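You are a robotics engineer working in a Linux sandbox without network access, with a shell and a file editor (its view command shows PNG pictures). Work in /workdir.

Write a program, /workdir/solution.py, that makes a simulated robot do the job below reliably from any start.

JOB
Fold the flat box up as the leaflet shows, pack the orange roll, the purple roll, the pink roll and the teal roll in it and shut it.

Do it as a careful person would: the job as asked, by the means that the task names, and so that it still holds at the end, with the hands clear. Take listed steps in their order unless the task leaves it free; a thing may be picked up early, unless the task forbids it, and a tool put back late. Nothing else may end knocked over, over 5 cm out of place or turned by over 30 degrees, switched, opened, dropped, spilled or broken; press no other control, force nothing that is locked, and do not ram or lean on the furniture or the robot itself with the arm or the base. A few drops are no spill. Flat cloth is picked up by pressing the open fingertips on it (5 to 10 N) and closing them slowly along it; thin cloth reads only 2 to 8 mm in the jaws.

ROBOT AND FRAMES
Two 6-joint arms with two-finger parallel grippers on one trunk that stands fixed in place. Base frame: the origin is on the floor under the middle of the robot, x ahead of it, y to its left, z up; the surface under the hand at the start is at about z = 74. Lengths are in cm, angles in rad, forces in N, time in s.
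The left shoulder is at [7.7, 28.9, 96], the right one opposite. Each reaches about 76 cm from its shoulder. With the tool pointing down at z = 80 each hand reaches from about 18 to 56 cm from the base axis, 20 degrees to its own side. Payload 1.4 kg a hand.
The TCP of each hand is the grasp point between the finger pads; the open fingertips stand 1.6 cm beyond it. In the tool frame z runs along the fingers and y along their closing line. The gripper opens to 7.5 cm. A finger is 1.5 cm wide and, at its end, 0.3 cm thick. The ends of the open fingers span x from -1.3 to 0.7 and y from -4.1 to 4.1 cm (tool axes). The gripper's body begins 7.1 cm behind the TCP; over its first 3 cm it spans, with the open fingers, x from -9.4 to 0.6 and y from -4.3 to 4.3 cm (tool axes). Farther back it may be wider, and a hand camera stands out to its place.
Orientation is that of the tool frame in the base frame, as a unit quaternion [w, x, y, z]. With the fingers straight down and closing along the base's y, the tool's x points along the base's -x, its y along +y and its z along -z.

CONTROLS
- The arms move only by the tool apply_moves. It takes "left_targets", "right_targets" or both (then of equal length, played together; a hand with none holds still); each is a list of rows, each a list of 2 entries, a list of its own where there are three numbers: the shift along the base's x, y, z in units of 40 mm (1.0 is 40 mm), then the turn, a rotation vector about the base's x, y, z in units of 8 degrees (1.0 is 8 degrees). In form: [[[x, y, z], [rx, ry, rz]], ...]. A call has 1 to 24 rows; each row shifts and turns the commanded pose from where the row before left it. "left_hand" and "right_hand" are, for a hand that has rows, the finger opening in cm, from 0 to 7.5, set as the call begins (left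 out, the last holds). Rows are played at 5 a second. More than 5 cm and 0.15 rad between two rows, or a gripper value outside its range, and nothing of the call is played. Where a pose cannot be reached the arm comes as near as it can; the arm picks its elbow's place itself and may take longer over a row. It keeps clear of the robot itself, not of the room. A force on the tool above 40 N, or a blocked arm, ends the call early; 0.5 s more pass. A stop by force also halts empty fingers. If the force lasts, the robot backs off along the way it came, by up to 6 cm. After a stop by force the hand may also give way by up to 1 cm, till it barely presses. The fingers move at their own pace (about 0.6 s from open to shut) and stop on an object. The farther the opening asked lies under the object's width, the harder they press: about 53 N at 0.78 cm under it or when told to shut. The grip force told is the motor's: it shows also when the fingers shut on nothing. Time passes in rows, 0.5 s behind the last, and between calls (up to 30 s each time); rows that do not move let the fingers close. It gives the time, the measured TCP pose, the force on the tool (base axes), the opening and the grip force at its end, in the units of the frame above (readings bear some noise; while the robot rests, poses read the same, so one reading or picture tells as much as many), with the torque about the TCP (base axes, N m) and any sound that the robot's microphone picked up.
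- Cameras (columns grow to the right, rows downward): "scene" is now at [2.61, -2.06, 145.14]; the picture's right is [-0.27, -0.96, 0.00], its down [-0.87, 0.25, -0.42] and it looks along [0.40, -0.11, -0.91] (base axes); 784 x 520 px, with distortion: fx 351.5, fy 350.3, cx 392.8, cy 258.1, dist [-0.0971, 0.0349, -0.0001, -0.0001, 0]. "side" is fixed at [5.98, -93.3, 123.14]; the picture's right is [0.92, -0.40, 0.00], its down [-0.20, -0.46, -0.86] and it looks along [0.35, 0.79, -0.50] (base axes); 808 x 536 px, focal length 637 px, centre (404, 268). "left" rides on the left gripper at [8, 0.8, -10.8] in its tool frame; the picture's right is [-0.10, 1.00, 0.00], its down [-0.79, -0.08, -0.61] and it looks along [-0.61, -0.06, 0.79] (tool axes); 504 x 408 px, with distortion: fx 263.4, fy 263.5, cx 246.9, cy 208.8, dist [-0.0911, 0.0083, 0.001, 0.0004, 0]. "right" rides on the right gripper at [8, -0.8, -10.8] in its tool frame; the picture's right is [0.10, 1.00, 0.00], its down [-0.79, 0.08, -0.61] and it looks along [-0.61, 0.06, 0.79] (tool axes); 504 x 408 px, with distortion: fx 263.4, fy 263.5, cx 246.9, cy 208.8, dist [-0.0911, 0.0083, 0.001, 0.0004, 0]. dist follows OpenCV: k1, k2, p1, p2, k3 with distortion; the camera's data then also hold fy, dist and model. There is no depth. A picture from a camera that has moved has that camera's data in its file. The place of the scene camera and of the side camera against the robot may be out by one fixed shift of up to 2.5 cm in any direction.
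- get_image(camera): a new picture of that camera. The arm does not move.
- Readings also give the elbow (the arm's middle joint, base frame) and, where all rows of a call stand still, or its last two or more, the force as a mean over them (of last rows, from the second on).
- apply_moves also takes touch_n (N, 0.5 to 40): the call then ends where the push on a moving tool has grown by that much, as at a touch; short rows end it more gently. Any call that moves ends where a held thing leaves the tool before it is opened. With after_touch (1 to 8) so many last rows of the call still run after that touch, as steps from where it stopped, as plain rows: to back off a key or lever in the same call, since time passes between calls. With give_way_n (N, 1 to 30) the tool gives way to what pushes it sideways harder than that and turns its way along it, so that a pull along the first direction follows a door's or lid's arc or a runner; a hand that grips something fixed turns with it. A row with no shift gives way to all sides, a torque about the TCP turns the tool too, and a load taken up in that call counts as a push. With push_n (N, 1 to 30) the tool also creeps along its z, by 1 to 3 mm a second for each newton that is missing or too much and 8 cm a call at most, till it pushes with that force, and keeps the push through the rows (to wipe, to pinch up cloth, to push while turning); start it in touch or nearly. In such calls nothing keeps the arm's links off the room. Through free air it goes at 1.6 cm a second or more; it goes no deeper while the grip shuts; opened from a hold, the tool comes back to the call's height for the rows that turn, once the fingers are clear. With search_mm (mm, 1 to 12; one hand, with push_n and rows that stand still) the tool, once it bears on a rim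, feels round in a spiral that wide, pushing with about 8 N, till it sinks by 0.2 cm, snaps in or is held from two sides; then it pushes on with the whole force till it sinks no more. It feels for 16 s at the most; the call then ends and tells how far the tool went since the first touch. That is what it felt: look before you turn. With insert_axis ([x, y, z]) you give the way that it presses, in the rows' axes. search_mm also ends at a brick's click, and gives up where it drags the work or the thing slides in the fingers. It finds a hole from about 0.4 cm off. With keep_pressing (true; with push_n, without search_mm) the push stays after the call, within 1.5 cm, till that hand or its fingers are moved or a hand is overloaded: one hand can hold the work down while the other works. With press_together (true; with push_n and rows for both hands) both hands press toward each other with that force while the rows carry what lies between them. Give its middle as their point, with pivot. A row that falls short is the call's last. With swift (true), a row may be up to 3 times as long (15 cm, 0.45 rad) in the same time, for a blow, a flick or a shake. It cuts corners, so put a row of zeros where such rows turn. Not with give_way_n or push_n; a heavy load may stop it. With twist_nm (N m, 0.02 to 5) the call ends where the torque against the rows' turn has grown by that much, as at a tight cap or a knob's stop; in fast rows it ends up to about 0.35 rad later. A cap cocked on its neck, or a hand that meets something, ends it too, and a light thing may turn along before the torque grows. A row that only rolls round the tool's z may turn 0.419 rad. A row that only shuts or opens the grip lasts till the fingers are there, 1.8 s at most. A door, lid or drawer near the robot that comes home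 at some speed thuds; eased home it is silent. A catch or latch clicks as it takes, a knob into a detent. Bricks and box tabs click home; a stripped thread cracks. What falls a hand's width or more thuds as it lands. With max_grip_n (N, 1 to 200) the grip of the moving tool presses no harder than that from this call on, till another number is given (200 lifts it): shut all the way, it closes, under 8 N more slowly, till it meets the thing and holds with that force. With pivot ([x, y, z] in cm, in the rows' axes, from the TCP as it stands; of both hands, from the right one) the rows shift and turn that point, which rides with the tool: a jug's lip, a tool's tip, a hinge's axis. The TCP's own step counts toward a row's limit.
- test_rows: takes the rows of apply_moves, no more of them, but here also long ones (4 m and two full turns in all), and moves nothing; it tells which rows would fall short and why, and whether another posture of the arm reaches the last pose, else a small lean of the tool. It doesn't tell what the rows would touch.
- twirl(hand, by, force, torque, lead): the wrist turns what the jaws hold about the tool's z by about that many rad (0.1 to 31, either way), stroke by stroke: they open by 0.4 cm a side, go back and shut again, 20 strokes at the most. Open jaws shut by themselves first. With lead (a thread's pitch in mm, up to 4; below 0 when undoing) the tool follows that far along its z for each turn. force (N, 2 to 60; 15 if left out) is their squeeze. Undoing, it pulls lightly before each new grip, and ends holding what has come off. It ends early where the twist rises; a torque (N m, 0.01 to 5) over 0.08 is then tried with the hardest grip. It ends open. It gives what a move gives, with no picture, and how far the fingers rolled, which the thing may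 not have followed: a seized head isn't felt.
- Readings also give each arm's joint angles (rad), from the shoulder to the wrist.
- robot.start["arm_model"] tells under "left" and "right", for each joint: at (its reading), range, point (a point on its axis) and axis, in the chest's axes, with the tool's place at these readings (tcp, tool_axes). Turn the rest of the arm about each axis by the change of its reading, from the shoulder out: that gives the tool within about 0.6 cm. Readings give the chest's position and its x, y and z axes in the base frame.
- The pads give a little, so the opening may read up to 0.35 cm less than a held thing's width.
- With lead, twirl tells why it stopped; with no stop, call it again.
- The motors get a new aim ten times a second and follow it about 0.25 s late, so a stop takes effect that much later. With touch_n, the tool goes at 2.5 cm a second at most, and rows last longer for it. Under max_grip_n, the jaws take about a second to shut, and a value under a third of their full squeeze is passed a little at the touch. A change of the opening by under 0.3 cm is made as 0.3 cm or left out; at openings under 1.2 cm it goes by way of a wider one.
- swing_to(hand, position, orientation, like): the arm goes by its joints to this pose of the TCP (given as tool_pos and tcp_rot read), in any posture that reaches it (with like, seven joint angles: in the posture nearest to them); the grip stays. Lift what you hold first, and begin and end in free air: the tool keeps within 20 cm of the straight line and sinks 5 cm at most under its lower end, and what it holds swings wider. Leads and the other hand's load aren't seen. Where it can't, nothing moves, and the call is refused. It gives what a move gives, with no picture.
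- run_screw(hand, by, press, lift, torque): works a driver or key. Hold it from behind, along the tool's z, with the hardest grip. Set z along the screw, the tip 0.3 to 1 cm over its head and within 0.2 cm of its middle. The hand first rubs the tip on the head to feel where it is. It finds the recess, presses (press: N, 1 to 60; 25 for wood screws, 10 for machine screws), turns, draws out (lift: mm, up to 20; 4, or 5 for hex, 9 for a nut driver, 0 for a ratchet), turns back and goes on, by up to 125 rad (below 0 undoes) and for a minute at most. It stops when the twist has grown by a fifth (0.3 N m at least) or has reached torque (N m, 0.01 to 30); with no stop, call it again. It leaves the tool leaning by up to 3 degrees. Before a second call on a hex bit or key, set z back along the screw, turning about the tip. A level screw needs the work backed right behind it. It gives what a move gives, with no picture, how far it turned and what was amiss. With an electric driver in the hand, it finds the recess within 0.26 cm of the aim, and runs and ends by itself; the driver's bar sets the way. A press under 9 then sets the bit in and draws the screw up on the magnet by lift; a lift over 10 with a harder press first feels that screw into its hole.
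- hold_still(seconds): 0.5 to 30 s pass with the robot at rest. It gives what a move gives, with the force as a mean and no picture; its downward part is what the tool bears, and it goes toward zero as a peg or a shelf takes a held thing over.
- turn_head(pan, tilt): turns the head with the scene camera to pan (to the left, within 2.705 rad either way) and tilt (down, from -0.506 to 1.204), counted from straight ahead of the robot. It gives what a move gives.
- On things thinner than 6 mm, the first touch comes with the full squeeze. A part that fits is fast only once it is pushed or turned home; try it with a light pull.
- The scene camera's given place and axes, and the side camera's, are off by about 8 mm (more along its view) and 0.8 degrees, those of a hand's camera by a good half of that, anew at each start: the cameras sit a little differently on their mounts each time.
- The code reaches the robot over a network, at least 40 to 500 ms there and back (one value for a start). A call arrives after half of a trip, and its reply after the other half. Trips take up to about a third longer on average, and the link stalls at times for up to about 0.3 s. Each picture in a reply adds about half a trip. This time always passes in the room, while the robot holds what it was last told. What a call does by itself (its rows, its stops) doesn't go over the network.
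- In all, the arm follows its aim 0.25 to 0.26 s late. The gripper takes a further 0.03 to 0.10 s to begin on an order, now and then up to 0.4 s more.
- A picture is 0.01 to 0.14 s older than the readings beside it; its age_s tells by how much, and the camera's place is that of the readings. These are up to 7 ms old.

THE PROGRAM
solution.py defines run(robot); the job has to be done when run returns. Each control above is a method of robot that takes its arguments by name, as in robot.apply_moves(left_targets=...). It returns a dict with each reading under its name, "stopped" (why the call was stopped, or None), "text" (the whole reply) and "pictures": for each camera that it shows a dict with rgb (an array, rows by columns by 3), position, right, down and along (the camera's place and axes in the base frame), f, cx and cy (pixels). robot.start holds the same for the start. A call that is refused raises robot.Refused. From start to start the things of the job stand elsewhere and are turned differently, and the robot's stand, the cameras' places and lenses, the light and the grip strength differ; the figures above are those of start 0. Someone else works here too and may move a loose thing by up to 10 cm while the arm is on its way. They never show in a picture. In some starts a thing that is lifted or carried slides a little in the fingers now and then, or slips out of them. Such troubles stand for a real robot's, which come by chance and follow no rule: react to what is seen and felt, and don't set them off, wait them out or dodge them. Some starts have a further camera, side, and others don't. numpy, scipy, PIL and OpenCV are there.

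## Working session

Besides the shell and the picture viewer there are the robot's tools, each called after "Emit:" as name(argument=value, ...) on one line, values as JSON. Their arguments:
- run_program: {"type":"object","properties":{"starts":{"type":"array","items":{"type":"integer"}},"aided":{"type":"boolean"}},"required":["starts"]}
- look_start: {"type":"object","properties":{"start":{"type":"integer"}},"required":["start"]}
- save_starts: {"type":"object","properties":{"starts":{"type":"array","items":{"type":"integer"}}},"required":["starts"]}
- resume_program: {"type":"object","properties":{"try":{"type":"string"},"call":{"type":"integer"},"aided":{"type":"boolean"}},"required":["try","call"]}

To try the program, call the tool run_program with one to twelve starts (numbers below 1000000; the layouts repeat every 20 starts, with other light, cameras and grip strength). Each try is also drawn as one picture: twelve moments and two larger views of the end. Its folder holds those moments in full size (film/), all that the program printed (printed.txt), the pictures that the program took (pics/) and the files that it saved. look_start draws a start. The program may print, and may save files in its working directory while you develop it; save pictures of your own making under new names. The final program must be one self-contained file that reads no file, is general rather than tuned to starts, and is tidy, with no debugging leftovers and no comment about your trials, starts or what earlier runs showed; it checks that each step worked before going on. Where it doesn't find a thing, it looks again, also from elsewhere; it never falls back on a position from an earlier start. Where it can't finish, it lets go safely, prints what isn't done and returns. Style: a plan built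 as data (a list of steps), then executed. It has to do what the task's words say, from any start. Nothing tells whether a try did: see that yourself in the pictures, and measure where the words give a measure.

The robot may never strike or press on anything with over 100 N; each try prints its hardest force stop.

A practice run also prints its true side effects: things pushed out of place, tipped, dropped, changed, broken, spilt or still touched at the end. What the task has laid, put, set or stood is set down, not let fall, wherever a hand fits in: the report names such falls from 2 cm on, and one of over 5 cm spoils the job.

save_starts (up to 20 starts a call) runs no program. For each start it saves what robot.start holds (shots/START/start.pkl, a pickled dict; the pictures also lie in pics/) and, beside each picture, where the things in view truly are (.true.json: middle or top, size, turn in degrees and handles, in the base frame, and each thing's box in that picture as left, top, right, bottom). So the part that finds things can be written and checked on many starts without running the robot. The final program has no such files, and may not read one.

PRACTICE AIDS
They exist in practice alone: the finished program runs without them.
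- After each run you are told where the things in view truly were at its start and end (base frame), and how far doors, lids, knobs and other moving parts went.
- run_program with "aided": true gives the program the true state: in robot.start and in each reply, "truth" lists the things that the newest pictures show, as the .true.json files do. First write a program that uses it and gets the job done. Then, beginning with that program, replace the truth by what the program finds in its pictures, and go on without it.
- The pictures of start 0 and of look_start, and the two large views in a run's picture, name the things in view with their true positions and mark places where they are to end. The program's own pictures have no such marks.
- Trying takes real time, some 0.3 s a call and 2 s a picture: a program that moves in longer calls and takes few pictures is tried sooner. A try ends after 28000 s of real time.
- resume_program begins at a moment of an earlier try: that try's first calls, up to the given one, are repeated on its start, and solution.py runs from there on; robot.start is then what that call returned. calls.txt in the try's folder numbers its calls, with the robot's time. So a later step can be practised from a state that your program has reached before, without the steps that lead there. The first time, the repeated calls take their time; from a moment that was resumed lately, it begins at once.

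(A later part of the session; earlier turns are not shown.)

```bash
cd /workdir && cat src/a_geom.py src/c_robot.py
```

```text
import copy

import cv2
import numpy as np
from scipy.spatial.transform import Rotation

# ---------------------------------------------------------------- geometry
# Lengths are in cm. Hinge angles and leans are in degrees, joint angles in radians.

TABLE = 74.0
X, Y, UP = np.eye(3)
HANDS = ("left", "right")


class Failed(Exception):
    """A step did not work."""


def vec(*values):
    return np.array(values, float)


def unit(v):
    return v / (np.linalg.norm(v, axis=-1, keepdims=True) + 1e-12)


def sin(degrees):
    return np.sin(np.radians(degrees))


def cos(degrees):
    return np.cos(np.radians(degrees))


def turn(axis, degrees):
    return cv2.Rodrigues(np.asarray(axis, float) * np.radians(degrees))[0]


def rotation_vector(R):
    return Rotation.from_matrix(R).as_rotvec()


def about(k, radians):
    """Rotations about base axis k, for an array of angles."""
    i, j = (k + 1) % 3, (k + 2) % 3
    R = np.zeros(np.shape(radians) + (3, 3))
    R[..., k, k] = 1
    R[..., i, i] = R[..., j, j] = np.cos(radians)
    R[..., j, i] = np.sin(radians)
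    R[..., i, j] = -R[..., j, i]
    return R


def between(a, b, t):
    """The pose a share t of the way from pose a to pose b."""
    return a[0] + (b[0] - a[0]) * t, cv2.Rodrigues(rotation_vector(b[1] @ a[1].T) * t)[0] @ a[1]


# ---------------------------------------------------------------- the arms' shape

SHOULDER, UPPER_ARM, FOREARM, WRIST = vec(2, 0, 0), vec(0, 0, 26.4), vec(24.5, 0, 6), vec(7.4, 0, 0)
WRIST_TO_TCP = vec(4.4, 0, 16.63)
TOOL_AT_ZERO = np.array([[0, 0, 1.0], [0, 1, 0], [-1, 0, 0]])
LOWEST = vec(-2.58, -1.536, -1.536, -1.536, -1.536, -2.059)
HIGHEST = vec(2.58, 2.059, 1.483, 1.536, 1.536, 2.059)
TIP = 1.8
WIDE = 7.4

# Balls (x, y, z, radius; tool axes) that cover a finger, counted from its pad, and the rest of the hand.
FINGER_BALLS = np.array([(x, y, z, r) for xs, y, z, r in (
    ((0,), .2, 1.0, .8), ((-.3, -1.6), .3, -.3, 1.0), ((-.4, -2.1, -3.5), .5, -2.0, 1.25),
    ((-.6, -3, -5.2), .9, -3.9, 1.5), ((-.7, -3.2, -5.7, -8), 1.2, -5.9, 1.7)) for x in xs])
HAND_BALLS = np.array([(x, y, -8.3, 2.4) for x in (-1.4, -4.4, -7.4) for y in (-2.4, 2.4)]
                      + [(-4.4, 0, z, 3.3) for z in (-10.5, -13.5, -16.5)]
                      + [(1, 0, -12.3, 1.5), (3.5, 0, -12.3, 1.5), (6, 0, -12.3, 1.5), (8.6, 0, -12.1, 2.4)])
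LINK_RADII = vec(4.2, 4.2, 4.2, 4.2, 4.2, 4.2, 4.2, 4.2, 4.6, 5.4, 4.4)
UPPER_BALLS = slice(2 * len(FINGER_BALLS), 2 * len(FINGER_BALLS) + 4)


class Linkage:
    """Kinematics of one arm. Joints are counted from the pose with the upper arm up and the hand ahead."""

    def __init__(self, base):
        self.base = base

    def frames(self, q):
        """Joint places, joint axes and the tool's pose."""
        yaw = about(2, q[..., 0])
        upper, fore, pitch = (yaw @ about(1, q[..., 1:n].sum(-1)) for n in (2, 3, 4))
        R = pitch @ about(2, q[..., 4]) @ about(0, q[..., 5]) @ TOOL_AT_ZERO
        shoulder = self.base + yaw @ SHOULDER
        elbow = shoulder + upper @ UPPER_ARM
        bend = elbow + fore @ FOREARM
        wrist = bend + pitch @ WRIST
        places = np.stack([self.base + 0 * wrist, shoulder, elbow, bend, wrist, wrist], -2)
        axes = np.stack([yaw[..., 2], yaw[..., 1], yaw[..., 1], yaw[..., 1], pitch[..., 2], R[..., 2]], -2)
        return places, axes, wrist + R @ WRIST_TO_TCP, R

    def pose(self, q):
        return self.frames(q)[2:]

    def jacobian(self, q, point=None):
        places, axes, p, _ = self.frames(q)
        return np.vstack([np.cross(axes, (p if point is None else point) - places).T, axes.T])

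    def joints(self, p, R):
        """The joints for a pose; NaN beyond the arm's length."""
        w = p - R @ WRIST_TO_TCP - self.base
        yaw = np.arctan2(w[..., 1], w[..., 0])
        M = about(2, -yaw) @ R @ TOOL_AT_ZERO.T
        pitch = np.arctan2(-M[..., 2, 0], M[..., 0, 0])
        out = np.hypot(w[..., 0], w[..., 1]) - SHOULDER[0] - WRIST[0] * np.cos(pitch)
        up = w[..., 2] + WRIST[0] * np.sin(pitch)
        a, b = UPPER_ARM[2], np.linalg.norm(FOREARM)
        c = (out ** 2 + up ** 2 - a * a - b * b) / (2 * a * b)
        bend = np.arccos(np.where(np.abs(c) < 1, c, np.nan))
        shoulder = np.arctan2(out, up) - np.arctan2(b * np.sin(bend), a + b * np.cos(bend))
        elbow = bend - np.arctan2(FOREARM[0], FOREARM[2])
        return np.stack([yaw, shoulder, elbow, pitch - shoulder - elbow,
                         np.arcsin(np.clip(M[..., 1, 0], -1, 1)), np.arctan2(-M[..., 1, 2], M[..., 1, 1])], -1)

    def balls(self, q, opening):
        """Centres and radii of balls that cover the arm: the fingers first, the camera last."""
        places, axes, p, R = self.frames(q)
        shoulder, elbow, bend, wrist = (places[..., k, :] for k in (1, 2, 3, 4))
        crook = elbow + about(2, q[..., 0]) @ about(1, q[..., 1] + q[..., 2]) @ vec(3, 0, 5.5)
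        links = [shoulder + (elbow - shoulder) * t for t in (0, .25, .5, .75, 1)]
        links += [crook + (bend - crook) * t for t in (0, .25, .5, .75, 1)] + [wrist + 6.8 * axes[..., 4, :]]
        finger = FINGER_BALLS + [0, opening / 2, 0, 0]
        hand = np.vstack([finger, finger * [1, -1, 1, 1], HAND_BALLS])
        on_hand = p[..., None, :] + hand[:, :3] @ np.swapaxes(R, -1, -2)
        n = 2 * len(finger)
        centres = np.concatenate([on_hand[..., :n, :], np.stack(links, -2), on_hand[..., n:, :]], -2)
        return centres, np.r_[hand[:n, 3], LINK_RADII, hand[n:, 3]]


# ---------------------------------------------------------------- the box's shape
# Box axes: the origin is in the middle of the base, on the table; y points to the front wall,
# x to the side that is called far.

HALF = 0.15


def mirrored(outline):
    return [(-x, y) for x, y in outline[::-1]]


SIDE = [(8.15, -8.3), (12.07, -8.3), (12.07, 8.3), (8.15, 8.3)]
FRONT_EAR = [(8.38, 8.3), (11.9, 8.3), (11.9, 11.45), (10.95, 13.3), (8.38, 13.3)]
BACK_EAR = [(8.38, -12.9), (10.95, -12.9), (11.9, -11.1), (11.9, -8.3), (8.38, -8.3)]
WING = [(7.7, -28.25), (10.8, -27.05), (10.8, -16.5), (10.3, -15.4), (9.4, -14.3), (8.5, -13.6), (7.7, -13.25)]
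SLOTS = [[(x, 7.85), (x + 3.6, 7.85), (x + 3.6, 8.2), (x, 8.2)] for x in (-6.3, 2.7)]

# Each panel on the flat blank: its parent, the middle of its crease, the way it points from there,
# its outline (counter-clockwise) and which sides of that outline are cut edges.
PANELS = {
    "base": (None, None, None, [(-8.15, -8.66), (8.15, -8.66), (8.15, 8.67), (-8.15, 8.67)], ()),
    "far side": ("base", (8.15, 0), X, SIDE, (1,)),
    "near side": ("base", (-8.15, 0), -X, mirrored(SIDE), (1,)),
    "far front ear": ("far side", (10.15, 8.3), Y, FRONT_EAR, (1, 2, 3, 4)),
    "near front ear": ("near side", (-10.15, 8.3), Y, mirrored(FRONT_EAR), (0, 1, 2, 4)),
    "far back ear": ("far side", (10.15, -8.3), -Y, BACK_EAR, (0, 1, 2, 4)),
    "near back ear": ("near side", (-10.15, -8.3), -Y, mirrored(BACK_EAR), (1, 2, 3, 4)),
    "front wall": ("base", (0, 8.67), Y, [(-8.2, 8.67), (8.2, 8.67), (8.2, 12.56), (-8.2, 12.56)], (1, 3)),
    "wall top": ("front wall", (0, 12.56), Y, [(-7.85, 12.56), (7.85, 12.56), (7.85, 13.24), (-7.85, 13.24)], (1, 3)),
    "inner wall": ("wall top", (0, 13.24), Y, [(-7.85, 13.24), (7.85, 13.24), (7.55, 16.95), (-7.55, 16.95)], (1, 2, 3)),
    "back wall": ("base", (0, -8.66), -Y, [(-8.15, -12.58), (8.15, -12.58), (8.15, -8.66), (-8.15, -8.66)], (1, 3)),
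    "lid": ("back wall", (0, -12.58), -Y, [(-7.7, -28.85), (7.7, -28.85), (7.7, -12.58), (-7.7, -12.58)], ()),
    "far wing": ("lid", (7.7, -21.5), X, WING, (0, 1, 2, 3, 4, 5)),
    "near wing": ("lid", (-7.7, -21.5), -X, mirrored(WING), (0, 1, 2, 3, 4, 5)),
    "flap": ("lid", (0, -28.85), -Y, [(-6.05, -31.95), (6.05, -31.95), (7.2, -28.85), (-7.2, -28.85)], (0, 1, 3)),
}
NAMES = list(PANELS)


def family(name):
    """A panel and all that hang on it."""
    return [name] + [n for child in NAMES if PANELS[child][0] == name for n in family(child)]


def panel_planes():
    """Each panel as the planes (normal, offset) round it, its two faces first, and which of them are cut."""
    planes, cut = np.zeros((len(NAMES), 9, 4)), np.zeros((len(NAMES), 9), bool)
    planes[:] = (0, 0, 1, HALF)
    planes[:, 1] = (0, 0, -1, HALF)
    for k, name in enumerate(NAMES):
        outline = np.array(PANELS[name][3])
        along = unit(np.roll(outline, -1, 0) - outline)
        normal = np.c_[along[:, 1], -along[:, 0]]
        planes[k, 2:2 + len(outline)] = np.c_[normal, np.zeros(len(outline)), (normal * outline).sum(1)]
        cut[k, [2 + i for i in PANELS[name][4]]] = True
    return planes, cut


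def edge_points(step=0.4):
    """Points on both rims of all edges but the tabs', with their tangents and their panels' numbers."""
    edges = [(k, PANELS[n][3], i) for k, n in enumerate(NAMES) for i in range(len(PANELS[n][3]))]
    edges += [(0, slot[::-1], i) for slot in SLOTS for i in (0, 2)]
    points, tangents, owners = [], [], []
    for k, outline, i in edges:
        a, b = vec(*outline[i], 0), vec(*outline[(i + 1) % len(outline)], 0)
        length = np.linalg.norm(b - a)
        count = max(1, int((length - .4) / step))
        for t in (np.arange(count) + .5) / count * (length - .4) + .2:
            point = a + unit(b - a) * t
            for z in () if point[1] > 16.9 and 2.6 < abs(point[0]) < 6.4 else (HALF, -HALF):
                points.append(point + UP * z)
                tangents.append(unit(b - a))
                owners.append(k)
    return np.array(points), np.array(tangents), np.array(owners)


PLANES, CUT = panel_planes()
EDGE_POINTS, EDGE_TANGENTS, EDGE_OWNERS = edge_points()


class Box:
    """Where the box lies (x, y, heading) and how far each crease is folded."""

    def __init__(self, place, angles=None):
        self.place = np.array(place, float)
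        self.angles = dict(angles or {name: 0.0 for name in NAMES[1:]})
        self.R = turn(UP, self.place[2])
        self.origin = vec(*self.place[:2], TABLE)
        frames = {"base": (self.R, self.origin + UP * HALF)}
        for name in NAMES[1:]:
            parent, crease, way = PANELS[name][:3]
            R, shift = frames[parent]
            Q, crease = turn(np.cross(way, UP), self.angles[name]), vec(*crease, 0)
            frames[name] = R @ Q, shift + R @ (crease - Q @ crease)
        self.turns, self.shifts = (np.array([frames[n][i] for n in NAMES]) for i in (0, 1))

    def folded(self, changes):
        return Box(self.place, {**self.angles, **changes})

    def at(self, point):
        """A point in box axes, in the base frame."""
        return self.origin + np.asarray(point, float) @ self.R.T

    def on(self, name, point):
        """A point of a panel, given as on the flat blank, in the base frame."""
        k = NAMES.index(name)
        return self.shifts[k] + np.asarray(point, float) @ self.turns[k].T

    def crease(self, name):
        """The middle and the axis of a panel's crease."""
        _, middle, way = PANELS[name][:3]
        return self.on(name, vec(*middle, 0)), self.turns[NAMES.index(name)] @ np.cross(way, UP)

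    def planes(self):
        normals = PLANES[..., :3] @ self.turns.transpose(0, 2, 1)
        return normals, PLANES[..., 3] + (normals * self.shifts[:, None]).sum(-1)

    def distances(self, points):
        """About how far points are from each panel."""
        normals, offsets = self.planes()
        out = (points @ normals.reshape(-1, 3).T).reshape(points.shape[:-1] + offsets.shape) - offsets
        return np.hypot(np.maximum(out[..., :2].max(-1), 0), np.maximum(out[..., 2:].max(-1), 0))

    def cast(self, eye, rays):
        """What rays meet (0 nothing, 1 a cut edge, 2 a face of the card) and how far away."""
        normals, offsets = self.planes()
        slope = (rays @ normals.reshape(-1, 3).T).reshape((-1,) + offsets.shape) + 1e-12
        t = (offsets - normals @ eye) / slope
        entry = np.where(slope < 0, t, -np.inf)
        depth = entry.max(-1)
        depth[(depth > np.where(slope > 0, t, np.inf).min(-1)) | (depth < 0)] = np.inf
        rows, first = np.arange(len(rays)), depth.argmin(1)
        depth, plane = depth[rows, first], entry[rows, first].argmax(1)
        kind = np.where(np.isinf(depth), 0, np.where(CUT[first, plane], 1, 2))
        spot = (eye + rays * np.where(kind > 0, depth, 0)[:, None] - self.origin) @ self.R
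        for slot in SLOTS:
            kind[(first == 0) & ((spot[:, :2] > slot[0]) & (spot[:, :2] < slot[2])).all(1)] = 1
        return kind, depth


# ---------------------------------------------------------------- moving the arms

STIFFNESS = vec(8000, 8000, 8000, 1000, 1000, 1000)        # of the motors, N cm / rad
FLEX = vec(2, 2, 3, 10, 10, 10) * 1e-5                     # of what the motors do not read, rad / N cm
STICTION = vec(.005, -.003, .016, .0115, .014, .012)       # how far friction lets a joint trail, rad
STICTION_BY_REACH = vec(0, .00065, 0, 0, 0, 0)             # more of it for each cm that the wrist is out
MOST_GIVE = .42                                            # a joint that trails by much more counts as blocked, rad
SAG = vec(0, .0025, .005, 0, 0, 0)
PLATFORM = vec(-40, -42, 79), vec(16.6, 42, 86)             # corners of the plate that carries the arms
PARKED = {"left": vec(.2, -.3, .4, .9, 0, 0), "right": vec(-1, -.3, .4, .9, 0, 0)}
ERRORS = {"left": slice(3, 9), "right": slice(9, 15), "scene": slice(15, 21)}


class Stopped(Failed):
    """The robot ended a move early."""


def wrench(force, lever=(0, 0, 0)):
    """A force that acts at lever from the TCP."""
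    return np.r_[force, np.cross(lever, force)]


def block_distance(points, low, high):
    return np.linalg.norm(np.maximum(np.maximum(low - points, points - high), 0), axis=-1)


class Arm(Linkage):
    """One arm. Its true joints are the read ones plus an offset that the hand camera measures."""

    def __init__(self, name, start):
        points = np.array(start["arm_model"][name]["point"]) @ np.array(start["chest axes"]) + start["chest position"]
        super().__init__(vec(*points[0, :2], points[1, 2]))
        self.name = name
        self.offset = np.zeros(6)
        self.mounts = []
        self.unsure = False
        self.read(start)
        self.accept()
        (p, R), view = self.reading, View(start["pictures"][name])
        self.camera = R.T @ (view.eye - p), R.T @ view.R

    def read(self, reply):
        w, *xyz = reply[self.name + "_tcp_rot"]
        self.reading = vec(*reply[self.name + "_tool_pos"]), Rotation.from_quat([*xyz, w]).as_matrix()
        self.felt = vec(*reply[self.name + "_force"], *np.multiply(reply[self.name + "_torque"], 100))
        self.opening = reply[self.name + "_opening"]
        self.squeeze = reply[self.name + "_finger_force"]

    def accept(self):
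        """Take the measured pose as the commanded one, as the robot does after a stop."""
        self.told = self.reading
        self.aim = self.joints(*self.reading)
        self.slack, self.trim, self.load = np.zeros((3, 6))
< truncated lines 330-348 >
...elf.goal)
        return p - goal + TIP * (R - axes)[:, 2]

    def stiction(self, q):
        return STICTION + STICTION_BY_REACH * max(np.linalg.norm((self.frames(q)[0][4] - self.base)[:2]), 8)

    def margin(self, q):
        """How far joints are from their limits; negative where they cannot be reached."""
        q = q - self.offset
        return np.nan_to_num(np.minimum(q - LOWEST, HIGHEST - q).min(-1), nan=-1)

    def raised(self, q, by):
        """Joints that have the hand higher up, its fingers swung outward where the reach asks for it."""
        p, R = self.pose(q)
        options = [self.joints(p + UP * by, turn(np.cross(p - self.base, UP) / 45, lean) @ R) for lean in (0, 6, 15, 30, 50)]
        return next((o for o in options if self.margin(o) > .02), q)

    def give(self, q, load):
        """How far the joints yield to a load that the hand exerts."""
        places, axes, p, _ = self.frames(q)
        return (np.cross(axes, p[..., None, :] - places) @ load[:3] + axes @ load[3:]) * (1 / STIFFNESS + FLEX)

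    def command(self, q, load):
        """The pose to command so that the arm, for all its friction, gets to joints q and exerts load there."""
        aim = q - self.offset
        self.slack = np.clip(self.slack + 400 * (aim - self.aim), -1, 1)
        self.aim, self.load = aim, load
        give = self.give(q, load)
        ahead = aim + self.slack * self.stiction(q) - SAG + self.trim + give / max(1, np.abs(give).max() / MOST_GIVE)
        self.told = self.pose(np.clip(ahead, LOWEST + .004, HIGHEST - .004))
        return self.told


class Robot:
    """The two arms, and what is known of the things round them."""

    def __init__(self, api):
        self.api = api
        self.arms = {name: Arm(name, api.start) for name in HANDS}
        self.box = None
        self.leaflet = None
        self.bracing = None
        self.low_things = []
        self.scene_error = np.zeros(6)
        self.doubt = np.diag(np.r_[np.zeros(15), 1.5, 1.5, 1.5, .012, .012, .012] ** 2)
        for name, arm in self.arms.items():
            J = arm.jacobian(arm.q)[:3]
            self.doubt[ERRORS[name], ERRORS[name]] = np.linalg.inv(np.diag(np.radians([1.5, 3, 3, 4, 2.5, 2.5]) ** -2) + J.T @ J)

    def take(self, reply):
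        for arm in self.arms.values():
            arm.read(reply)
        return reply

    def play(self, paths, grips=None, loads=None, squeeze=None, wait=0, again=2):
        """Play joint paths, one row a point. A hand's load grows to the given one over the first rows."""
        count = max(map(len, paths.values())) + wait
        poses = {}
        for name, path in paths.items():
            arm = self.arms[name]
            if arm.margin(np.array(path)).min() < -.03:
                raise Failed(f"the {name} arm cannot reach there")
        for name, path in paths.items():
            arm = self.arms[name]
            before, after = arm.load, (loads or {}).get(name, np.zeros(6))
            shares = np.minimum(1, np.arange(1, count + 1) / min(4, count))[:, None]
            ramp = after if np.ndim(after) == 2 else before + (after - before) * shares
            poses[name] = [arm.told] + [arm.command(path[min(i, len(path) - 1)], ramp[min(i, len(ramp) - 1)])
                                        for i in range(count)]
        rows = {name: [] for name in paths}
        for i in range(count):
            steps = {name: (p[i + 1][0] - p[i][0], rotation_vector(p[i + 1][1] @ p[i][1].T)) for name, p in poses.items()}
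            parts = 1 + int(max(max(np.linalg.norm(a) / 4.5, np.linalg.norm(b) / .14) for a, b in steps.values()))
            for name, (a, b) in steps.items():
                rows[name] += [[list(a / 4 / parts), list(np.degrees(b) / 8 / parts)]] * parts
        options = {name + "_hand": float(np.clip(width, 0, 7.5)) for name, width in (grips or {}).items()}
        if squeeze:
            options["max_grip_n"] = squeeze
        beyond = max(np.linalg.norm(arm.told[0] - arm.pose(arm.aim)[0]) for arm in map(self.arms.get, paths))
        size = 24 if beyond < 7.5 else 2
        for i in range(0, max(map(len, rows.values())), size):
            reply = self.take(self.api.apply_moves(**{n + "_targets": r[i:i + size] for n, r in rows.items()}, **options))
            options = {}
            trouble = reply["stopped"] or next((f"{k}: {v}" for k, v in reply.items() if "out of reach" in k), None)
            if trouble:
                break
        else:
            return reply
        jolt = "force on the tool" in trouble and all(np.linalg.norm(self.arms[name].felt[:3]) < 12 for name in paths)
        self.recover(trouble, bool(reply["stopped"]), paths)
        if not again or not (jolt or "left the tool" in trouble):
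            raise Stopped(trouble)
        rest = {name: path[np.abs(np.array(path) - self.arms[name].q).sum(1).argmin():] for name, path in paths.items()}
        return self.play(rest, grips, loads, squeeze, wait, again - 1)

    def recover(self, trouble, both, paths):
        """Take up the commands again after a stop, and with them the press of a hand that held the box."""
        holder = self.bracing if both and self.bracing and self.bracing.name not in paths else None
        hold = holder and (holder.goal, holder.load)
        for name, arm in self.arms.items():
            if both or name in paths or name in trouble:
                arm.accept()
                arm.unsure |= "reach" in trouble
        for share in (.5, 1) if holder else ():
            self.play({holder.name: [hold[0]]}, loads={holder.name: share * hold[1]}, wait=2)

    def move(self, arm, *poses, step=1.5, swing=5, grip=None, load=None, **options):
        """Move one hand through poses on straight lines, by step cm or swing degrees a row at most."""
        path, last = [], arm.pose(arm.goal)
        for pose in poses or [last]:
            angle = np.degrees(np.linalg.norm(rotation_vector(pose[1] @ last[1].T)))
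            count = max(1, int(np.ceil(max(np.linalg.norm(pose[0] - last[0]) / step, angle / swing))))
            path += [arm.joints(*between(last, pose, (i + 1) / count)) for i in range(count)]
            last = pose
        return self.play({arm.name: path}, None if grip is None else {arm.name: grip},
                         None if load is None else {arm.name: load}, **options)

    def settle(self, arm, within=.12, tries=4, most=.03):
        """Trim the command until the hand is where it was sent."""
        for _ in range(tries):
            error = arm.goal - arm.q
            effects = arm.jacobian(arm.q, arm.now[0] + TIP * arm.now[1][:, 2]) * error * vec(1, 1, 1, 8, 8, 8)[:, None]
            if np.linalg.norm(effects.sum(1)) < within:
                return
            wrong = np.linalg.norm(effects, axis=0) > within / 2
            arm.trim = np.clip(arm.trim + error * (wrong & (arm.slack * np.sign(error) > .9)), -most, most)
            arm.slack = np.where(wrong, np.sign(error), arm.slack)
            self.move(arm, load=arm.load, wait=1)

    def land(self, arm, pose, gap=.6):
        """Lower the hand in short steps until it touches; how much higher than pose it does."""
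        self.move(arm, lifted(pose, gap), step=.5, wait=1)
        for height in np.arange(gap, -2.5, -.3):
            p, R = arm.now
            above = (p - pose[0] + TIP * (R - pose[1])[:, 2])[2]
            if arm.felt[2] > 5.5 or above > height + .85:
                return above
            self.move(arm, lifted(pose, height - .3), wait=1)
        raise Failed("the fingers found nothing to stand on")

    def rise(self, arm, by=5):
        self.play({arm.name: [arm.raised(arm.goal, height) for height in np.linspace(0, by, int(by) + 1)[1:]]})

    def other(self, arm):
        return self.arms["left" if arm.name == "right" else "right"]

    def clearance(self, arm, q, opening, box=None, touching=(), other=True, press=0, graze=1):
        """How far the arm stays from everything at joints q. The fingers may be on the panels named in touching."""
        q = np.nan_to_num(q)
        centres, radii = arm.balls(q, opening)
        soft = centres[..., 2:] - TABLE
        if box or self.box:
            soft = np.concatenate([soft, (box or self.box).distances(centres)], -1)
        if touching:
            soft[..., :2 * len(FINGER_BALLS), :] += np.where(np.isin(["base"] + NAMES, ["base", *touching]), np.inf, graze)
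        soft = soft.min(-1)
        as_told = arm.balls(q - arm.offset + arm.give(q, wrench(-1.2 * press * UP)), opening)[0]
        gaps = [soft, block_distance(centres, *PLATFORM) - .5, block_distance(as_told, *PLATFORM) - .5]
        own = np.linalg.norm(centres[..., None, :] - centres[..., None, UPPER_BALLS, :], axis=-1).min(-1) - 6.5
        own[..., UPPER_BALLS.start:UPPER_BALLS.stop + 7] = np.inf
        gaps.append(own)
        if self.leaflet is not None:
            gaps.append((centres - self.leaflet[0]) @ self.leaflet[1])
        for middle, radius, top in self.low_things:
            out = np.maximum(np.linalg.norm(centres[..., :2] - middle[:2], axis=-1) - radius, 0)
            gaps.append(np.hypot(out, np.maximum(centres[..., 2] - top, 0)))
        if other is not False:
            partner = self.other(arm)
            places, sizes = partner.balls(partner.goal[None] if other is True else other, partner.opening if other is True else WIDE)
            places, sizes = places.reshape(-1, 3), np.tile(sizes, len(places))
            squares = (centres ** 2).sum(-1)[..., None] + (places ** 2).sum(-1) - 2 * centres @ places.T
            gaps.append((np.sqrt(np.maximum(squares, 0)) - sizes).min(-1) - 2.7)
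        return (np.min(gaps, 0) - radii).min(-1)

    def travel(self, arm, pose, grip=None):
        """Go to a pose through free air, round whatever is in the way."""
        start, end = arm.goal, arm.joints(*pose)
        if arm.margin(end) < 0:
            raise Failed(f"the {arm.name} arm cannot reach there")
        width = max(arm.opening, grip or 0)

        def line(*stops):
            return np.concatenate([np.linspace(a, b, 2 + int(np.abs((b - a) * vec(55, 45, 40, 30, 28, 22)).max() / 2.5))[1:]
                                   for a, b in zip(stops, stops[1:])])

        raised = arm.raised
        ends = self.clearance(arm, np.array([start, end]), width)
        routes = [()] + [(raised(start, a), raised(end, b)) for a, b in ((4, 4), (9, 9), (3, 14), (14, 3), (18, 18))]
        random = np.random.default_rng(0)
        for _ in range(150):
            via = np.clip(raised((start + end) / 2, 8) + random.normal(0, .4, 6), LOWEST + .1, HIGHEST - .1)
            routes.append((raised(start, random.uniform(0, 14)), via, raised(end, random.uniform(0, 14))))
        best = -np.inf, None
        for route in routes:
            path = line(start, *route, end)
            steps = np.arange(1, len(path) + 1)
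            wanted = np.minimum(2.5, np.minimum(ends[0] - .2 + .2 * steps, ends[1] - .4 + .2 * steps[::-1]))
            spare = (self.clearance(arm, path, width) - wanted).min()
            best = max(best, (spare, path), key=lambda pair: pair[0])
            if spare >= 0:
                break
        if best[0] < -1.5:
            raise Failed(f"no free way for the {arm.name} hand")
        arm.trim = np.zeros(6)
        self.play({arm.name: best[1]}, None if grip is None else {arm.name: grip}, wait=2)
        if arm.unsure:
            *xyz, w = Rotation.from_matrix(arm.told[1]).as_quat()
            self.take(self.api.swing_to(hand=arm.name, position=list(arm.told[0]), orientation=[w, *xyz]))
            arm.unsure = False

    def park(self, arm):
        self.travel(arm, arm.pose(PARKED[arm.name]), WIDE)

    def make_way(self, arm, poses):
        """Park the other hand if it is near any of these poses."""
        partner = self.other(arm)
        q = arm.joints(np.array([p for p, _ in poses]), np.array([R for _, R in poses]))
        centres = [each.balls(joints, WIDE)[0].reshape(-1, 3) for each, joints in ((arm, q), (partner, partner.goal))]
        if np.nanmin(np.linalg.norm(centres[0][:, None] - centres[1], axis=-1)) < 18:
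            self.park(partner)

    # ------------------------------------------------------------ looking

    def view(self, camera):
        """A new picture. A hand camera's pose is corrected by all that is known of its arm."""
        view = View(self.api.get_image(camera=camera)["pictures"][camera])
        if camera in self.arms:
            arm = self.arms[camera]
            place, axes = arm.camera
            arm.reading = placed(view.eye, view.R @ axes.T, place)
            if len(arm.mounts) < 5 and (arm.opening > 5 or not arm.mounts):
                arm.mounts.append(mount_shift(view, arm.reading, arm.opening))
            p, R = arm.now
            view.eye, view.R = p + R @ (place + np.median(arm.mounts, 0)), R @ axes
        else:
            view.shift(self.scene_error)
        balls = [[part[:-4 if name == camera else None] for part in arm.balls(arm.q, arm.opening)]
                 for name, arm in self.arms.items()]
        view.balls = np.vstack([b[0] for b in balls]), np.concatenate([b[1] for b in balls]) + .1
        return view

    def look(self, camera, ranges=None, slid=.6):
        """Measure the box with a camera, and with it that camera's own errors.

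        ranges gives for each crease in doubt the span that its angle may lie in;
        slid is how far the box may have moved.
        """
        view, box, ranges = self.view(camera), self.box, ranges or {}
        link = np.zeros((6, 21))
        link[:, :3] = -np.array([[*X, 0, 0, 0], [*Y, 0, 0, 0], np.radians([*np.cross(UP, view.eye - box.origin), *UP])]).T
        arm = self.arms.get(camera)
        link[:, ERRORS[camera]] = arm.jacobian(arm.q, view.eye) if arm else np.eye(6)
        loose = {name: 3.0 for name in NAMES[1:] if box.angles[name] and name not in ranges}
        tries = []
        for far in (slid, 2.5 + slid):
            doubt = self.doubt + np.diag(np.r_[far, far, 3 * far, np.zeros(18)] ** 2)
            prior = link @ doubt @ link.T + np.diag(vec(.15, .15, .15, .007, .007, .007) ** 2)
            fit = best_fit(view, box, prior, loose if arm else {}, ranges)
            tries.append((fit.score - 8 * len(tries), fit, doubt, prior))
            if fit.agree > .8 * fit.count:
                break
        _, fit, doubt, prior = max(tries, key=lambda each: each[0])
        self.seen = fit
        if not fit.good:
            raise Failed("the box is not seen where it should be")
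        gain = doubt @ link.T @ np.linalg.inv(prior)
        change = gain @ fit.change
        self.doubt = doubt - gain @ (prior - fit.spread) @ gain.T
        for name, each in self.arms.items():
            each.offset = each.offset + change[ERRORS[name]]
        self.scene_error = self.scene_error + change[ERRORS["scene"]]
        self.box = Box(box.place + change[:3], fit.box.angles)
        return fit
```

```bash
cd /workdir && sed -n 50,78p src/c_robot.py; cat src/d_fold.py src/f_twist.py src/h_lid.py e32.py e31.py common.py
```

```text
    def accept(self):
        """Take the measured pose as the commanded one, as the robot does after a stop."""
        self.told = self.reading
        self.aim = self.joints(*self.reading)
        self.slack, self.trim, self.load = np.zeros((3, 6))

    @property
    def q(self):
        q = self.joints(*self.reading) + self.offset
        torque = self.jacobian(q).T @ self.felt
        friction = 1.15 * self.stiction(q) * STIFFNESS
        return q + FLEX * (torque - np.clip(torque, -friction, friction))

    @property
    def now(self):
        return self.pose(self.q)

    @property
    def goal(self):
        return self.aim + self.offset

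    def tip_error(self):
        """How far the fingertips are from where they were sent."""
        (p, R), (goal, axes) = self.now, self.pose(self.goal)
        return p - goal + TIP * (R - axes)[:, 2]

    def stiction(self, q):
        return STICTION + STICTION_BY_REACH * max(np.linalg.norm((self.frames(q)[0][4] - self.base)[:2]), 8)


# ---------------------------------------------------------------- placing a hand

def tool(line, roll=0, lean=0, flip=1):
    """Fingers down and closing along the level way line. roll lifts the finger on that side,
    lean swings the fingers to the left of line, and flip = -1 puts the camera on the other side."""
    y = line * flip
    return turn(np.cross(line, UP), roll) @ turn(line, lean) @ np.c_[np.cross(UP, y), y, -UP]


def placed(point, R, tip=(0, 0, TIP)):
    """The pose that brings a point of the tool to a point in the room."""
    return point - R @ np.asarray(tip, float), R


def lifted(pose, by):
    return pose[0] + UP * by, pose[1]


def merit(robot, arm, poses, opening=WIDE, **options):
    """How well the arm takes all these poses: negative if one is out of reach or not clear."""
    q = arm.joints(np.array([p for p, _ in poses]), np.array([R for _, R in poses]))
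    margin = arm.margin(q).min()
    if margin < 0 or np.abs(np.diff(q[:, 5])).max(initial=0) > 2.5:
        return margin - 9
    return min(margin * 10 - .4, robot.clearance(arm, q, opening, **{'touching': NAMES, **options}).min())


def choose(options, rate, what):
    """The option with the highest rating, which has to be positive."""
    options = list(options)
    ratings = [rate(option) for option in options]
    if max(ratings) <= 0:
        raise Failed(f"no way to {what}")
    return options[int(np.argmax(ratings))]


# ---------------------------------------------------------------- folding a raised panel, with the other hand holding the box

def joints_of(arm, poses):
    return arm.joints(np.array([p for p, _ in poses]), np.array([R for _, R in poses]))


def pinched(box, name, point, way, flip, back=0):
    """The hand with its fingertips round a point of a panel, pointing along way (both as on the flat blank)."""
    R = box.turns[NAMES.index(name)] @ np.c_[np.cross(UP * flip, way), UP * flip, way]
    return placed(box.on(name, point), R, (0, 0, TIP + back))


def brace_pose(robot, arm, spots, partner, press=5):
    """A pose that presses the shut fingers on one of these spots, clear of the partner's joints; None if there is none."""
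    if robot.bracing is arm and robot.clearance(arm, arm.goal, 0, touching=NAMES, other=partner) > 0:
        return arm.pose(arm.goal)
    slants = [(roll, lean) for roll in (0, 15, -15, 30, -30, 45, -45) for lean in (0, 20, -20, -40)]
    options = [(placed(robot.box.at((*spot, 2 * HALF)[:3]), tool(turn(UP, heading) @ X, *slant)), np.hypot(*slant))
               for spot in spots for heading in range(0, 360, 30) for slant in slants]
    q = np.array([joints_of(arm, [lifted(pose, by) for pose, _ in options]) for by in (0, 5)])
    ratings = np.minimum(arm.margin(q).min(0) * 10 - .6, 2)
    flat = [name for name, R in zip(NAMES, robot.box.turns) if R[2, 2] > cos(15)]
    flat += [name for name, gap in zip(NAMES, robot.box.distances(options[0][0][0] + TIP * options[0][0][1][:, 2])) if gap < 1.5]
    for i in np.flatnonzero(ratings > 0):
        ratings[i] = min(ratings[i], robot.clearance(arm, q[:, i], 0, None, flat, partner, press, -.5).min())
    ratings += (ratings > 0) * (1 - np.array([slant for _, slant in options]) / 50)
    return options[ratings.argmax()][0] if ratings.max() > 0 else None


def brace(robot, arm, pose, press=5, slant=0):
    """Hold the box down with one hand."""
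    if pose is None:
        raise Failed("no way to hold the box")
    if robot.bracing is arm and np.allclose(pose[0], arm.pose(arm.goal)[0]):
        return
    let_go(robot)
    note("brace", arm.name, ((pose[0] + TIP * pose[1][:, 2] - robot.box.origin) @ robot.box.R).round(1), (pose[1][:, 2] @ robot.box.R).round(1))
    robot.make_way(arm, [pose, lifted(pose, 6)])
    robot.travel(arm, lifted(pose, 5), 0)
    pose = lifted(pose, robot.land(arm, pose))
    for force in np.r_[np.arange(7, press - 2, 7), press + vec(0, 3, 6, 9)]:
        robot.move(arm, pose, load=wrench((slant - UP) * force, TIP * pose[1][:, 2]), wait=2)
        if arm.felt[2] > .75 * press and force >= press:
            break
    robot.bracing = arm


def let_go(robot):
    arm, robot.bracing = robot.bracing, None
    if arm:
        robot.move(arm, wait=4)
        robot.rise(arm)


def twist(robot, name, grips, held, most, spots, press=5):
    """Pinch the card at one of the grips (panel, point, way, flip, cost) and turn it about the named crease.

    held gives the angles at which the creases that carry the panel are kept meanwhile.
    """
    rest = robot.box.angles[name]
    angles = np.arange(most, rest - 1, -7.5)[::-1]
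    boxes = [robot.box.folded({**held, name: angle}) for angle in angles]

    def astride(box, grip, R, back):
        return placed(box.on(*grip[:2]), R, (0, 0, TIP + back))

    def span(arm, grip):
        poses = [pinched(box, *grip[:4]) for box in boxes]
        q = joints_of(arm, poses + [astride(robot.box, grip, R, 6) for _, R in poses[:5]])
        room = np.minimum(arm.margin(q) * 10 - .6, robot.clearance(arm, q, 3, None, [grip[0], *held], False) - .5)
        for first in np.flatnonzero(np.minimum(room[:5], room[len(poses):]) > 0)[:1]:
            end = first + np.argmax(np.r_[room[first:len(poses)], -1] < 0)
            if angles[end - 1] > 13 + rest / .6 + 15:
                rating = angles[end - 1] - 2 * first - 5 * grip[4] - 8 * (robot.bracing is arm)
                yield rating, arm, grip, angles[first:end], poses[first:end]

    options = [option for arm in robot.arms.values() for grip in grips for option in span(arm, grip)]
    for _, arm, grip, angles, poses in sorted(options, key=lambda option: -option[0])[:8]:
        above = astride(robot.box, grip, poses[0][1], 6)
        hold = brace_pose(robot, robot.other(arm), spots, joints_of(arm, [above, lifted(poses[-1], 5)] + poses[::4]), press)
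        if hold is not None:
            break
    else:
        raise Failed(f"no way to turn the {name}")
    note("twist", name, arm.name, *grip, angles[[0, -1]])
    brace(robot, robot.other(arm), hold, press)
    robot.travel(arm, above, 5.5)
    robot.look(arm.name)
    box = robot.box
    poses = [pinched(box.folded({**held, name: angle}), *grip[:4]) for angle in angles]
    robot.move(arm, astride(box, grip, poses[0][1], 3), step=1, wait=1)
    robot.settle(arm, .3)
    robot.move(arm, astride(box, grip, poses[0][1], 0), step=.7, wait=1)
    robot.move(arm, poses[0], step=.5, grip=0, squeeze=200, wait=4)
    axis = box.folded(held).crease(name)[1]
    done = 1
    while done < len(poses) and arm.felt[3:] @ -axis < crease_torque(name, 90, 0) + 20:
        stop = min(done + (5 if angles[done] < 80 else 1), len(poses))
        robot.move(arm, *poses[done:stop], swing=8, load=np.r_[0, 0, 0, axis * crease_torque(name, angles[stop - 1], rest)], wait=1)
        done = stop
    robot.box = box.folded({name: max(rest, springs_back_to(angles[done - 1]))})
    back = [pose for pose, angle in zip(poses[:done], angles) if angle >= robot.box.angles[name]][::-1]
    robot.move(arm, *back, astride(robot.box, grip, back[-1][1], 0), swing=8, wait=1)
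    robot.move(arm, grip=3, wait=3)
    robot.move(arm, astride(robot.box, grip, back[-1][1], 3.5), step=1.2)


def fold_ear(robot, name):
    side, end = np.sign(PANELS[name][1])
    grips = []
    for slant in (0, -15, 15, -25):
        way = vec(-side * cos(slant), end * sin(slant), 0)
        for flip in (1, -1):
            roomy = np.cross(UP * flip, way)[1] * end < 0
            if slant <= 15 * roomy:
                grips.append((name, vec(side * (10.2 if roomy else 10.5), end * (10.7 if roomy else 11.4), 0), way, flip, abs(slant) / 10 if roomy else 3.5 + slant / 15))
    twist(robot, name, grips, {PANELS[name][0]: 90}, 150, [(-6 * side, 15.5), (0, 15.5), (-6 * side, 11), (-5 * side, -5), (-5 * side, -18)])


# ---------------------------------------------------------------- the back wall and the lid

def raise_back(robot):
    """Stand the back wall up by one of the lid's wings."""
    grips = [(f"{name} wing", vec(side * 9.4, -along, 0), vec(-side * cos(slant), sin(slant), 0), flip, abs(slant - 40) / 15)
             for name, side in (("far", 1), ("near", -1)) for along in (25, 21) for slant in (55, 40, 25, 10) for flip in (1, -1)]
    twist(robot, "back wall", grips, {}, 95, [(x, y) for x in (0, -3, 3) for y in (4, 1)], 8)


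def shut_lid(robot):
    """Push the lid up and over with the shut fingers, and press it home."""
    wall, lid = (robot.box.angles[name] for name in ("back wall", "lid"))
    stages = [(a, lid) for a in np.linspace(wall, 88, 6)] + [(88, a) for a in np.linspace(lid, 90, 13)[1:]]

    def pose(box, stage, heading, roll, lean, gap=0):
        box, slope = box.folded({"back wall": stage[0], "lid": stage[1]}), sum(stage)
        R = turn(box.R[:, 0], np.interp(slope, (90, 170), (roll, roll / 2))) @ tool(turn(UP, heading) @ box.R[:, 1], 0, 0)
        R = turn(box.R[:, 1], lean) @ R
        corner = box.on("lid", (0, -28.85, -HALF - .5 - gap))
        down = R[:, 2] if slope < 90 + roll else box.turns[NAMES.index("lid")][:, 1]
        return placed(corner + 2 * down, R)

    def poses(box, style):
        first = pose(box, stages[0], *style, 2.5)
        return [(first[0] - 5 * first[1][:, 2], first[1]), first] + [pose(box, stage, *style) for stage in stages]

    arm = robot.arms["right"]
    styles = [(heading, roll, lean) for heading in (0, 180) for roll in (30, 20, 10) for lean in (0, -15, 15, -30, 30)]
    style = choose(styles, lambda s: min(1, merit(robot, arm, poses(robot.box, s), 0, other=False)) * (100 + s[1] - abs(s[2])), "shut the lid")
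    note("shut", style)
    holder = robot.other(arm)
    early = poses(robot.box, style)[:-6]
    brace(robot, holder, brace_pose(robot, holder, [(x, 8.3, 4.2) for x in (0, -5, 5)], joints_of(arm, early[::2] + early[-1:]), 8), 8)
    robot.travel(arm, early[0], 0)
    robot.look(arm.name)
    path = poses(robot.box, style)
    robot.move(arm, path[1], step=1, wait=1)
    for each in path[2:-6]:
        robot.move(arm, each, step=1, wait=1)
    let_go(robot)
    robot.park(holder)
    save(robot, "half")
    for each in path[-6:]:
        robot.move(arm, each, step=.6, wait=2)
    robot.api.get_image(camera="scene")
    for force in (4, 8, 12, 16):
        robot.move(arm, load=wrench(-UP * force, TIP * path[-1][1][:, 2]), wait=2)
    robot.move(arm, wait=4)
    robot.rise(arm, 14)
    robot.box = robot.box.folded({"back wall": 90, "lid": 90})
RESUME="079"
def run(robot):
    r,R,L=begin(robot)
    try:
        for n in ('far wing','near wing','flap'): passes(r,[n],88 if n!='flap' else 94,most=168)
        raise_back(r); sync(r,'back')
        shut_lid(r); r.park(R); r.api.get_image(camera='scene'); sync(r,'shut')
    except Failed as e: print('FAILED',e)
RESUME="076"
def run(robot):
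    r,R,L=begin(robot)
    try:
        r.park(L); let_go(r)
        opts=[placed(r.box.at((0,8.2,4.3)),tool(r.box.R[:,0],0,lean,flip)) for lean in (0,-15,15) for flip in (1,-1)]
        pose=choose(opts,lambda p:merit(r,R,[p,lifted(p,5)])*(1+10*(p[1][2,2]<-.99)),'press')
        r.travel(R,lifted(pose,5),WIDE); f=r.look('right'); snap(r,f); save(r,'above')
        pose=placed(r.box.at((0,8.2,4.3)),pose[1])
        r.move(R,lifted(pose,1),wait=1); r.settle(R,.2)
        pose=lifted(pose,r.land(R,pose))
        for F in (5,10,15,20,24,28):
            o=r.move(R,pose,load=wrench(-UP*F,TIP*pose[1][:,2]),wait=1); trace(F,o.get('sound'))
        r.move(R,wait=4); r.rise(R); sync(r,'pressed'); f=r.look('right'); snap(r,f)
    except Failed as e: print('FAILED',e)
def calibrate(r,arm,spots):
    for (x,y,z),head,roll,lean in spots:
        opts=[placed(r.box.at((x+dx,y+dy,z)),tool(turn(UP,head+dh)@Y,roll,lean+dl)) for dx in (0,-4,4) for dy in (0,5) for dh in (0,-25,25) for dl in (0,-15,-30,-45,15)]
        ok=[o for o in opts if merit(r,arm,[o])>1]
        r.travel(arm,ok[0],WIDE); f=r.look(arm.name,slid=0); snap(r,f)
        note('cal',arm.name,f'{np.degrees(arm.offset).round(1)} {f.change[:3]} {np.degrees(f.change[3:]).round(1)} {f.agree}/{f.count}')
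def drag(r,arm,goal):
    a=r.box; b=Box(goal,a.angles); R=tool(Y)
    def P(box,h,z): return placed(box.at((0,0,z)),turn(UP,box.place[2]+h)@R)
    h=choose((0,30,-30,60,-60,90,-90),lambda h:merit(r,arm,[P(a,h,4),P(a,h,.3),P(b,h,.3)]),'drag')
    r.travel(arm,P(a,h,3),WIDE); r.move(arm,P(a,h,.3),step=.5,load=wrench(-UP*5),wait=2)
    way=unit(b.origin-a.origin)
    r.move(arm,P(b,h,.3),step=.5,swing=2,load=wrench(-UP*5+way*2),wait=2)
    r.move(arm,load=wrench(-UP*2),wait=2); r.move(arm,P(b,h,9),step=1); r.box=b; r.look(arm.name,slid=1.5)
def sync(r,tag=''):
    "take the truth for the box"
    if globals().get('MOCK'): save(r,tag); return
    r.api.hold_still(seconds=.5) if 0 else None
    t=truebox(r); d=t.place-r.box.place
    note(tag,' '.join(f'{SHORT[n]}{t.angles[n]:.0f}/{r.box.angles[n]:.0f}' for n in SHORT if t.angles[n]>1 or r.box.angles[n]>1),'slid',d.round(1))
    r.box=t if np.hypot(*d[:2])>3.5 else r.box.folded(t.angles); save(r,tag)
def begin(robot):
    r=boot(robot); R=r.arms['right']; L=r.arms['left']
    if not r.box:
        r.box=truebox(r); r.doubt[:3,:3]=np.diag(vec(1,1,2)**2)
        r.leaflet=vec(r.api.T['label roll tray']['centre'][0]+17,0,74),vec(-.866,0,.5)
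        r.low_things=[(vec(*t['centre']),3.5,76.8) for n,t in r.api.T.items() if n.endswith(' roll')]
        r.park(R)
        calibrate(r,L,[((0,6,14),-50,0,-15),((0,8,9),0,-20,0),((0,8,9),-110,15,-20)]); r.park(L)
        calibrate(r,R,[((2,0,16),0,0,0),((0,-4,8),90,15,0),((-2,-8,8),-60,-20,0),((0,-18,9),0,15,-20)])
        drag(r,R,(38.5,-17,-5)); save(r,'dragged')
    return r,R,L
def passes(r,chain,want,lift=14,n=7,most=163):
    for i in range(n):
        a=sum(r.box.angles[c] for c in chain)
        if a>=want: return
        if a<lift: fold(r,chain)
        elif a<55: curl(r,chain)
        else: flatten(r,chain,most); most+=5
        sync(r,'pass')
    raise Failed(str(chain))
```

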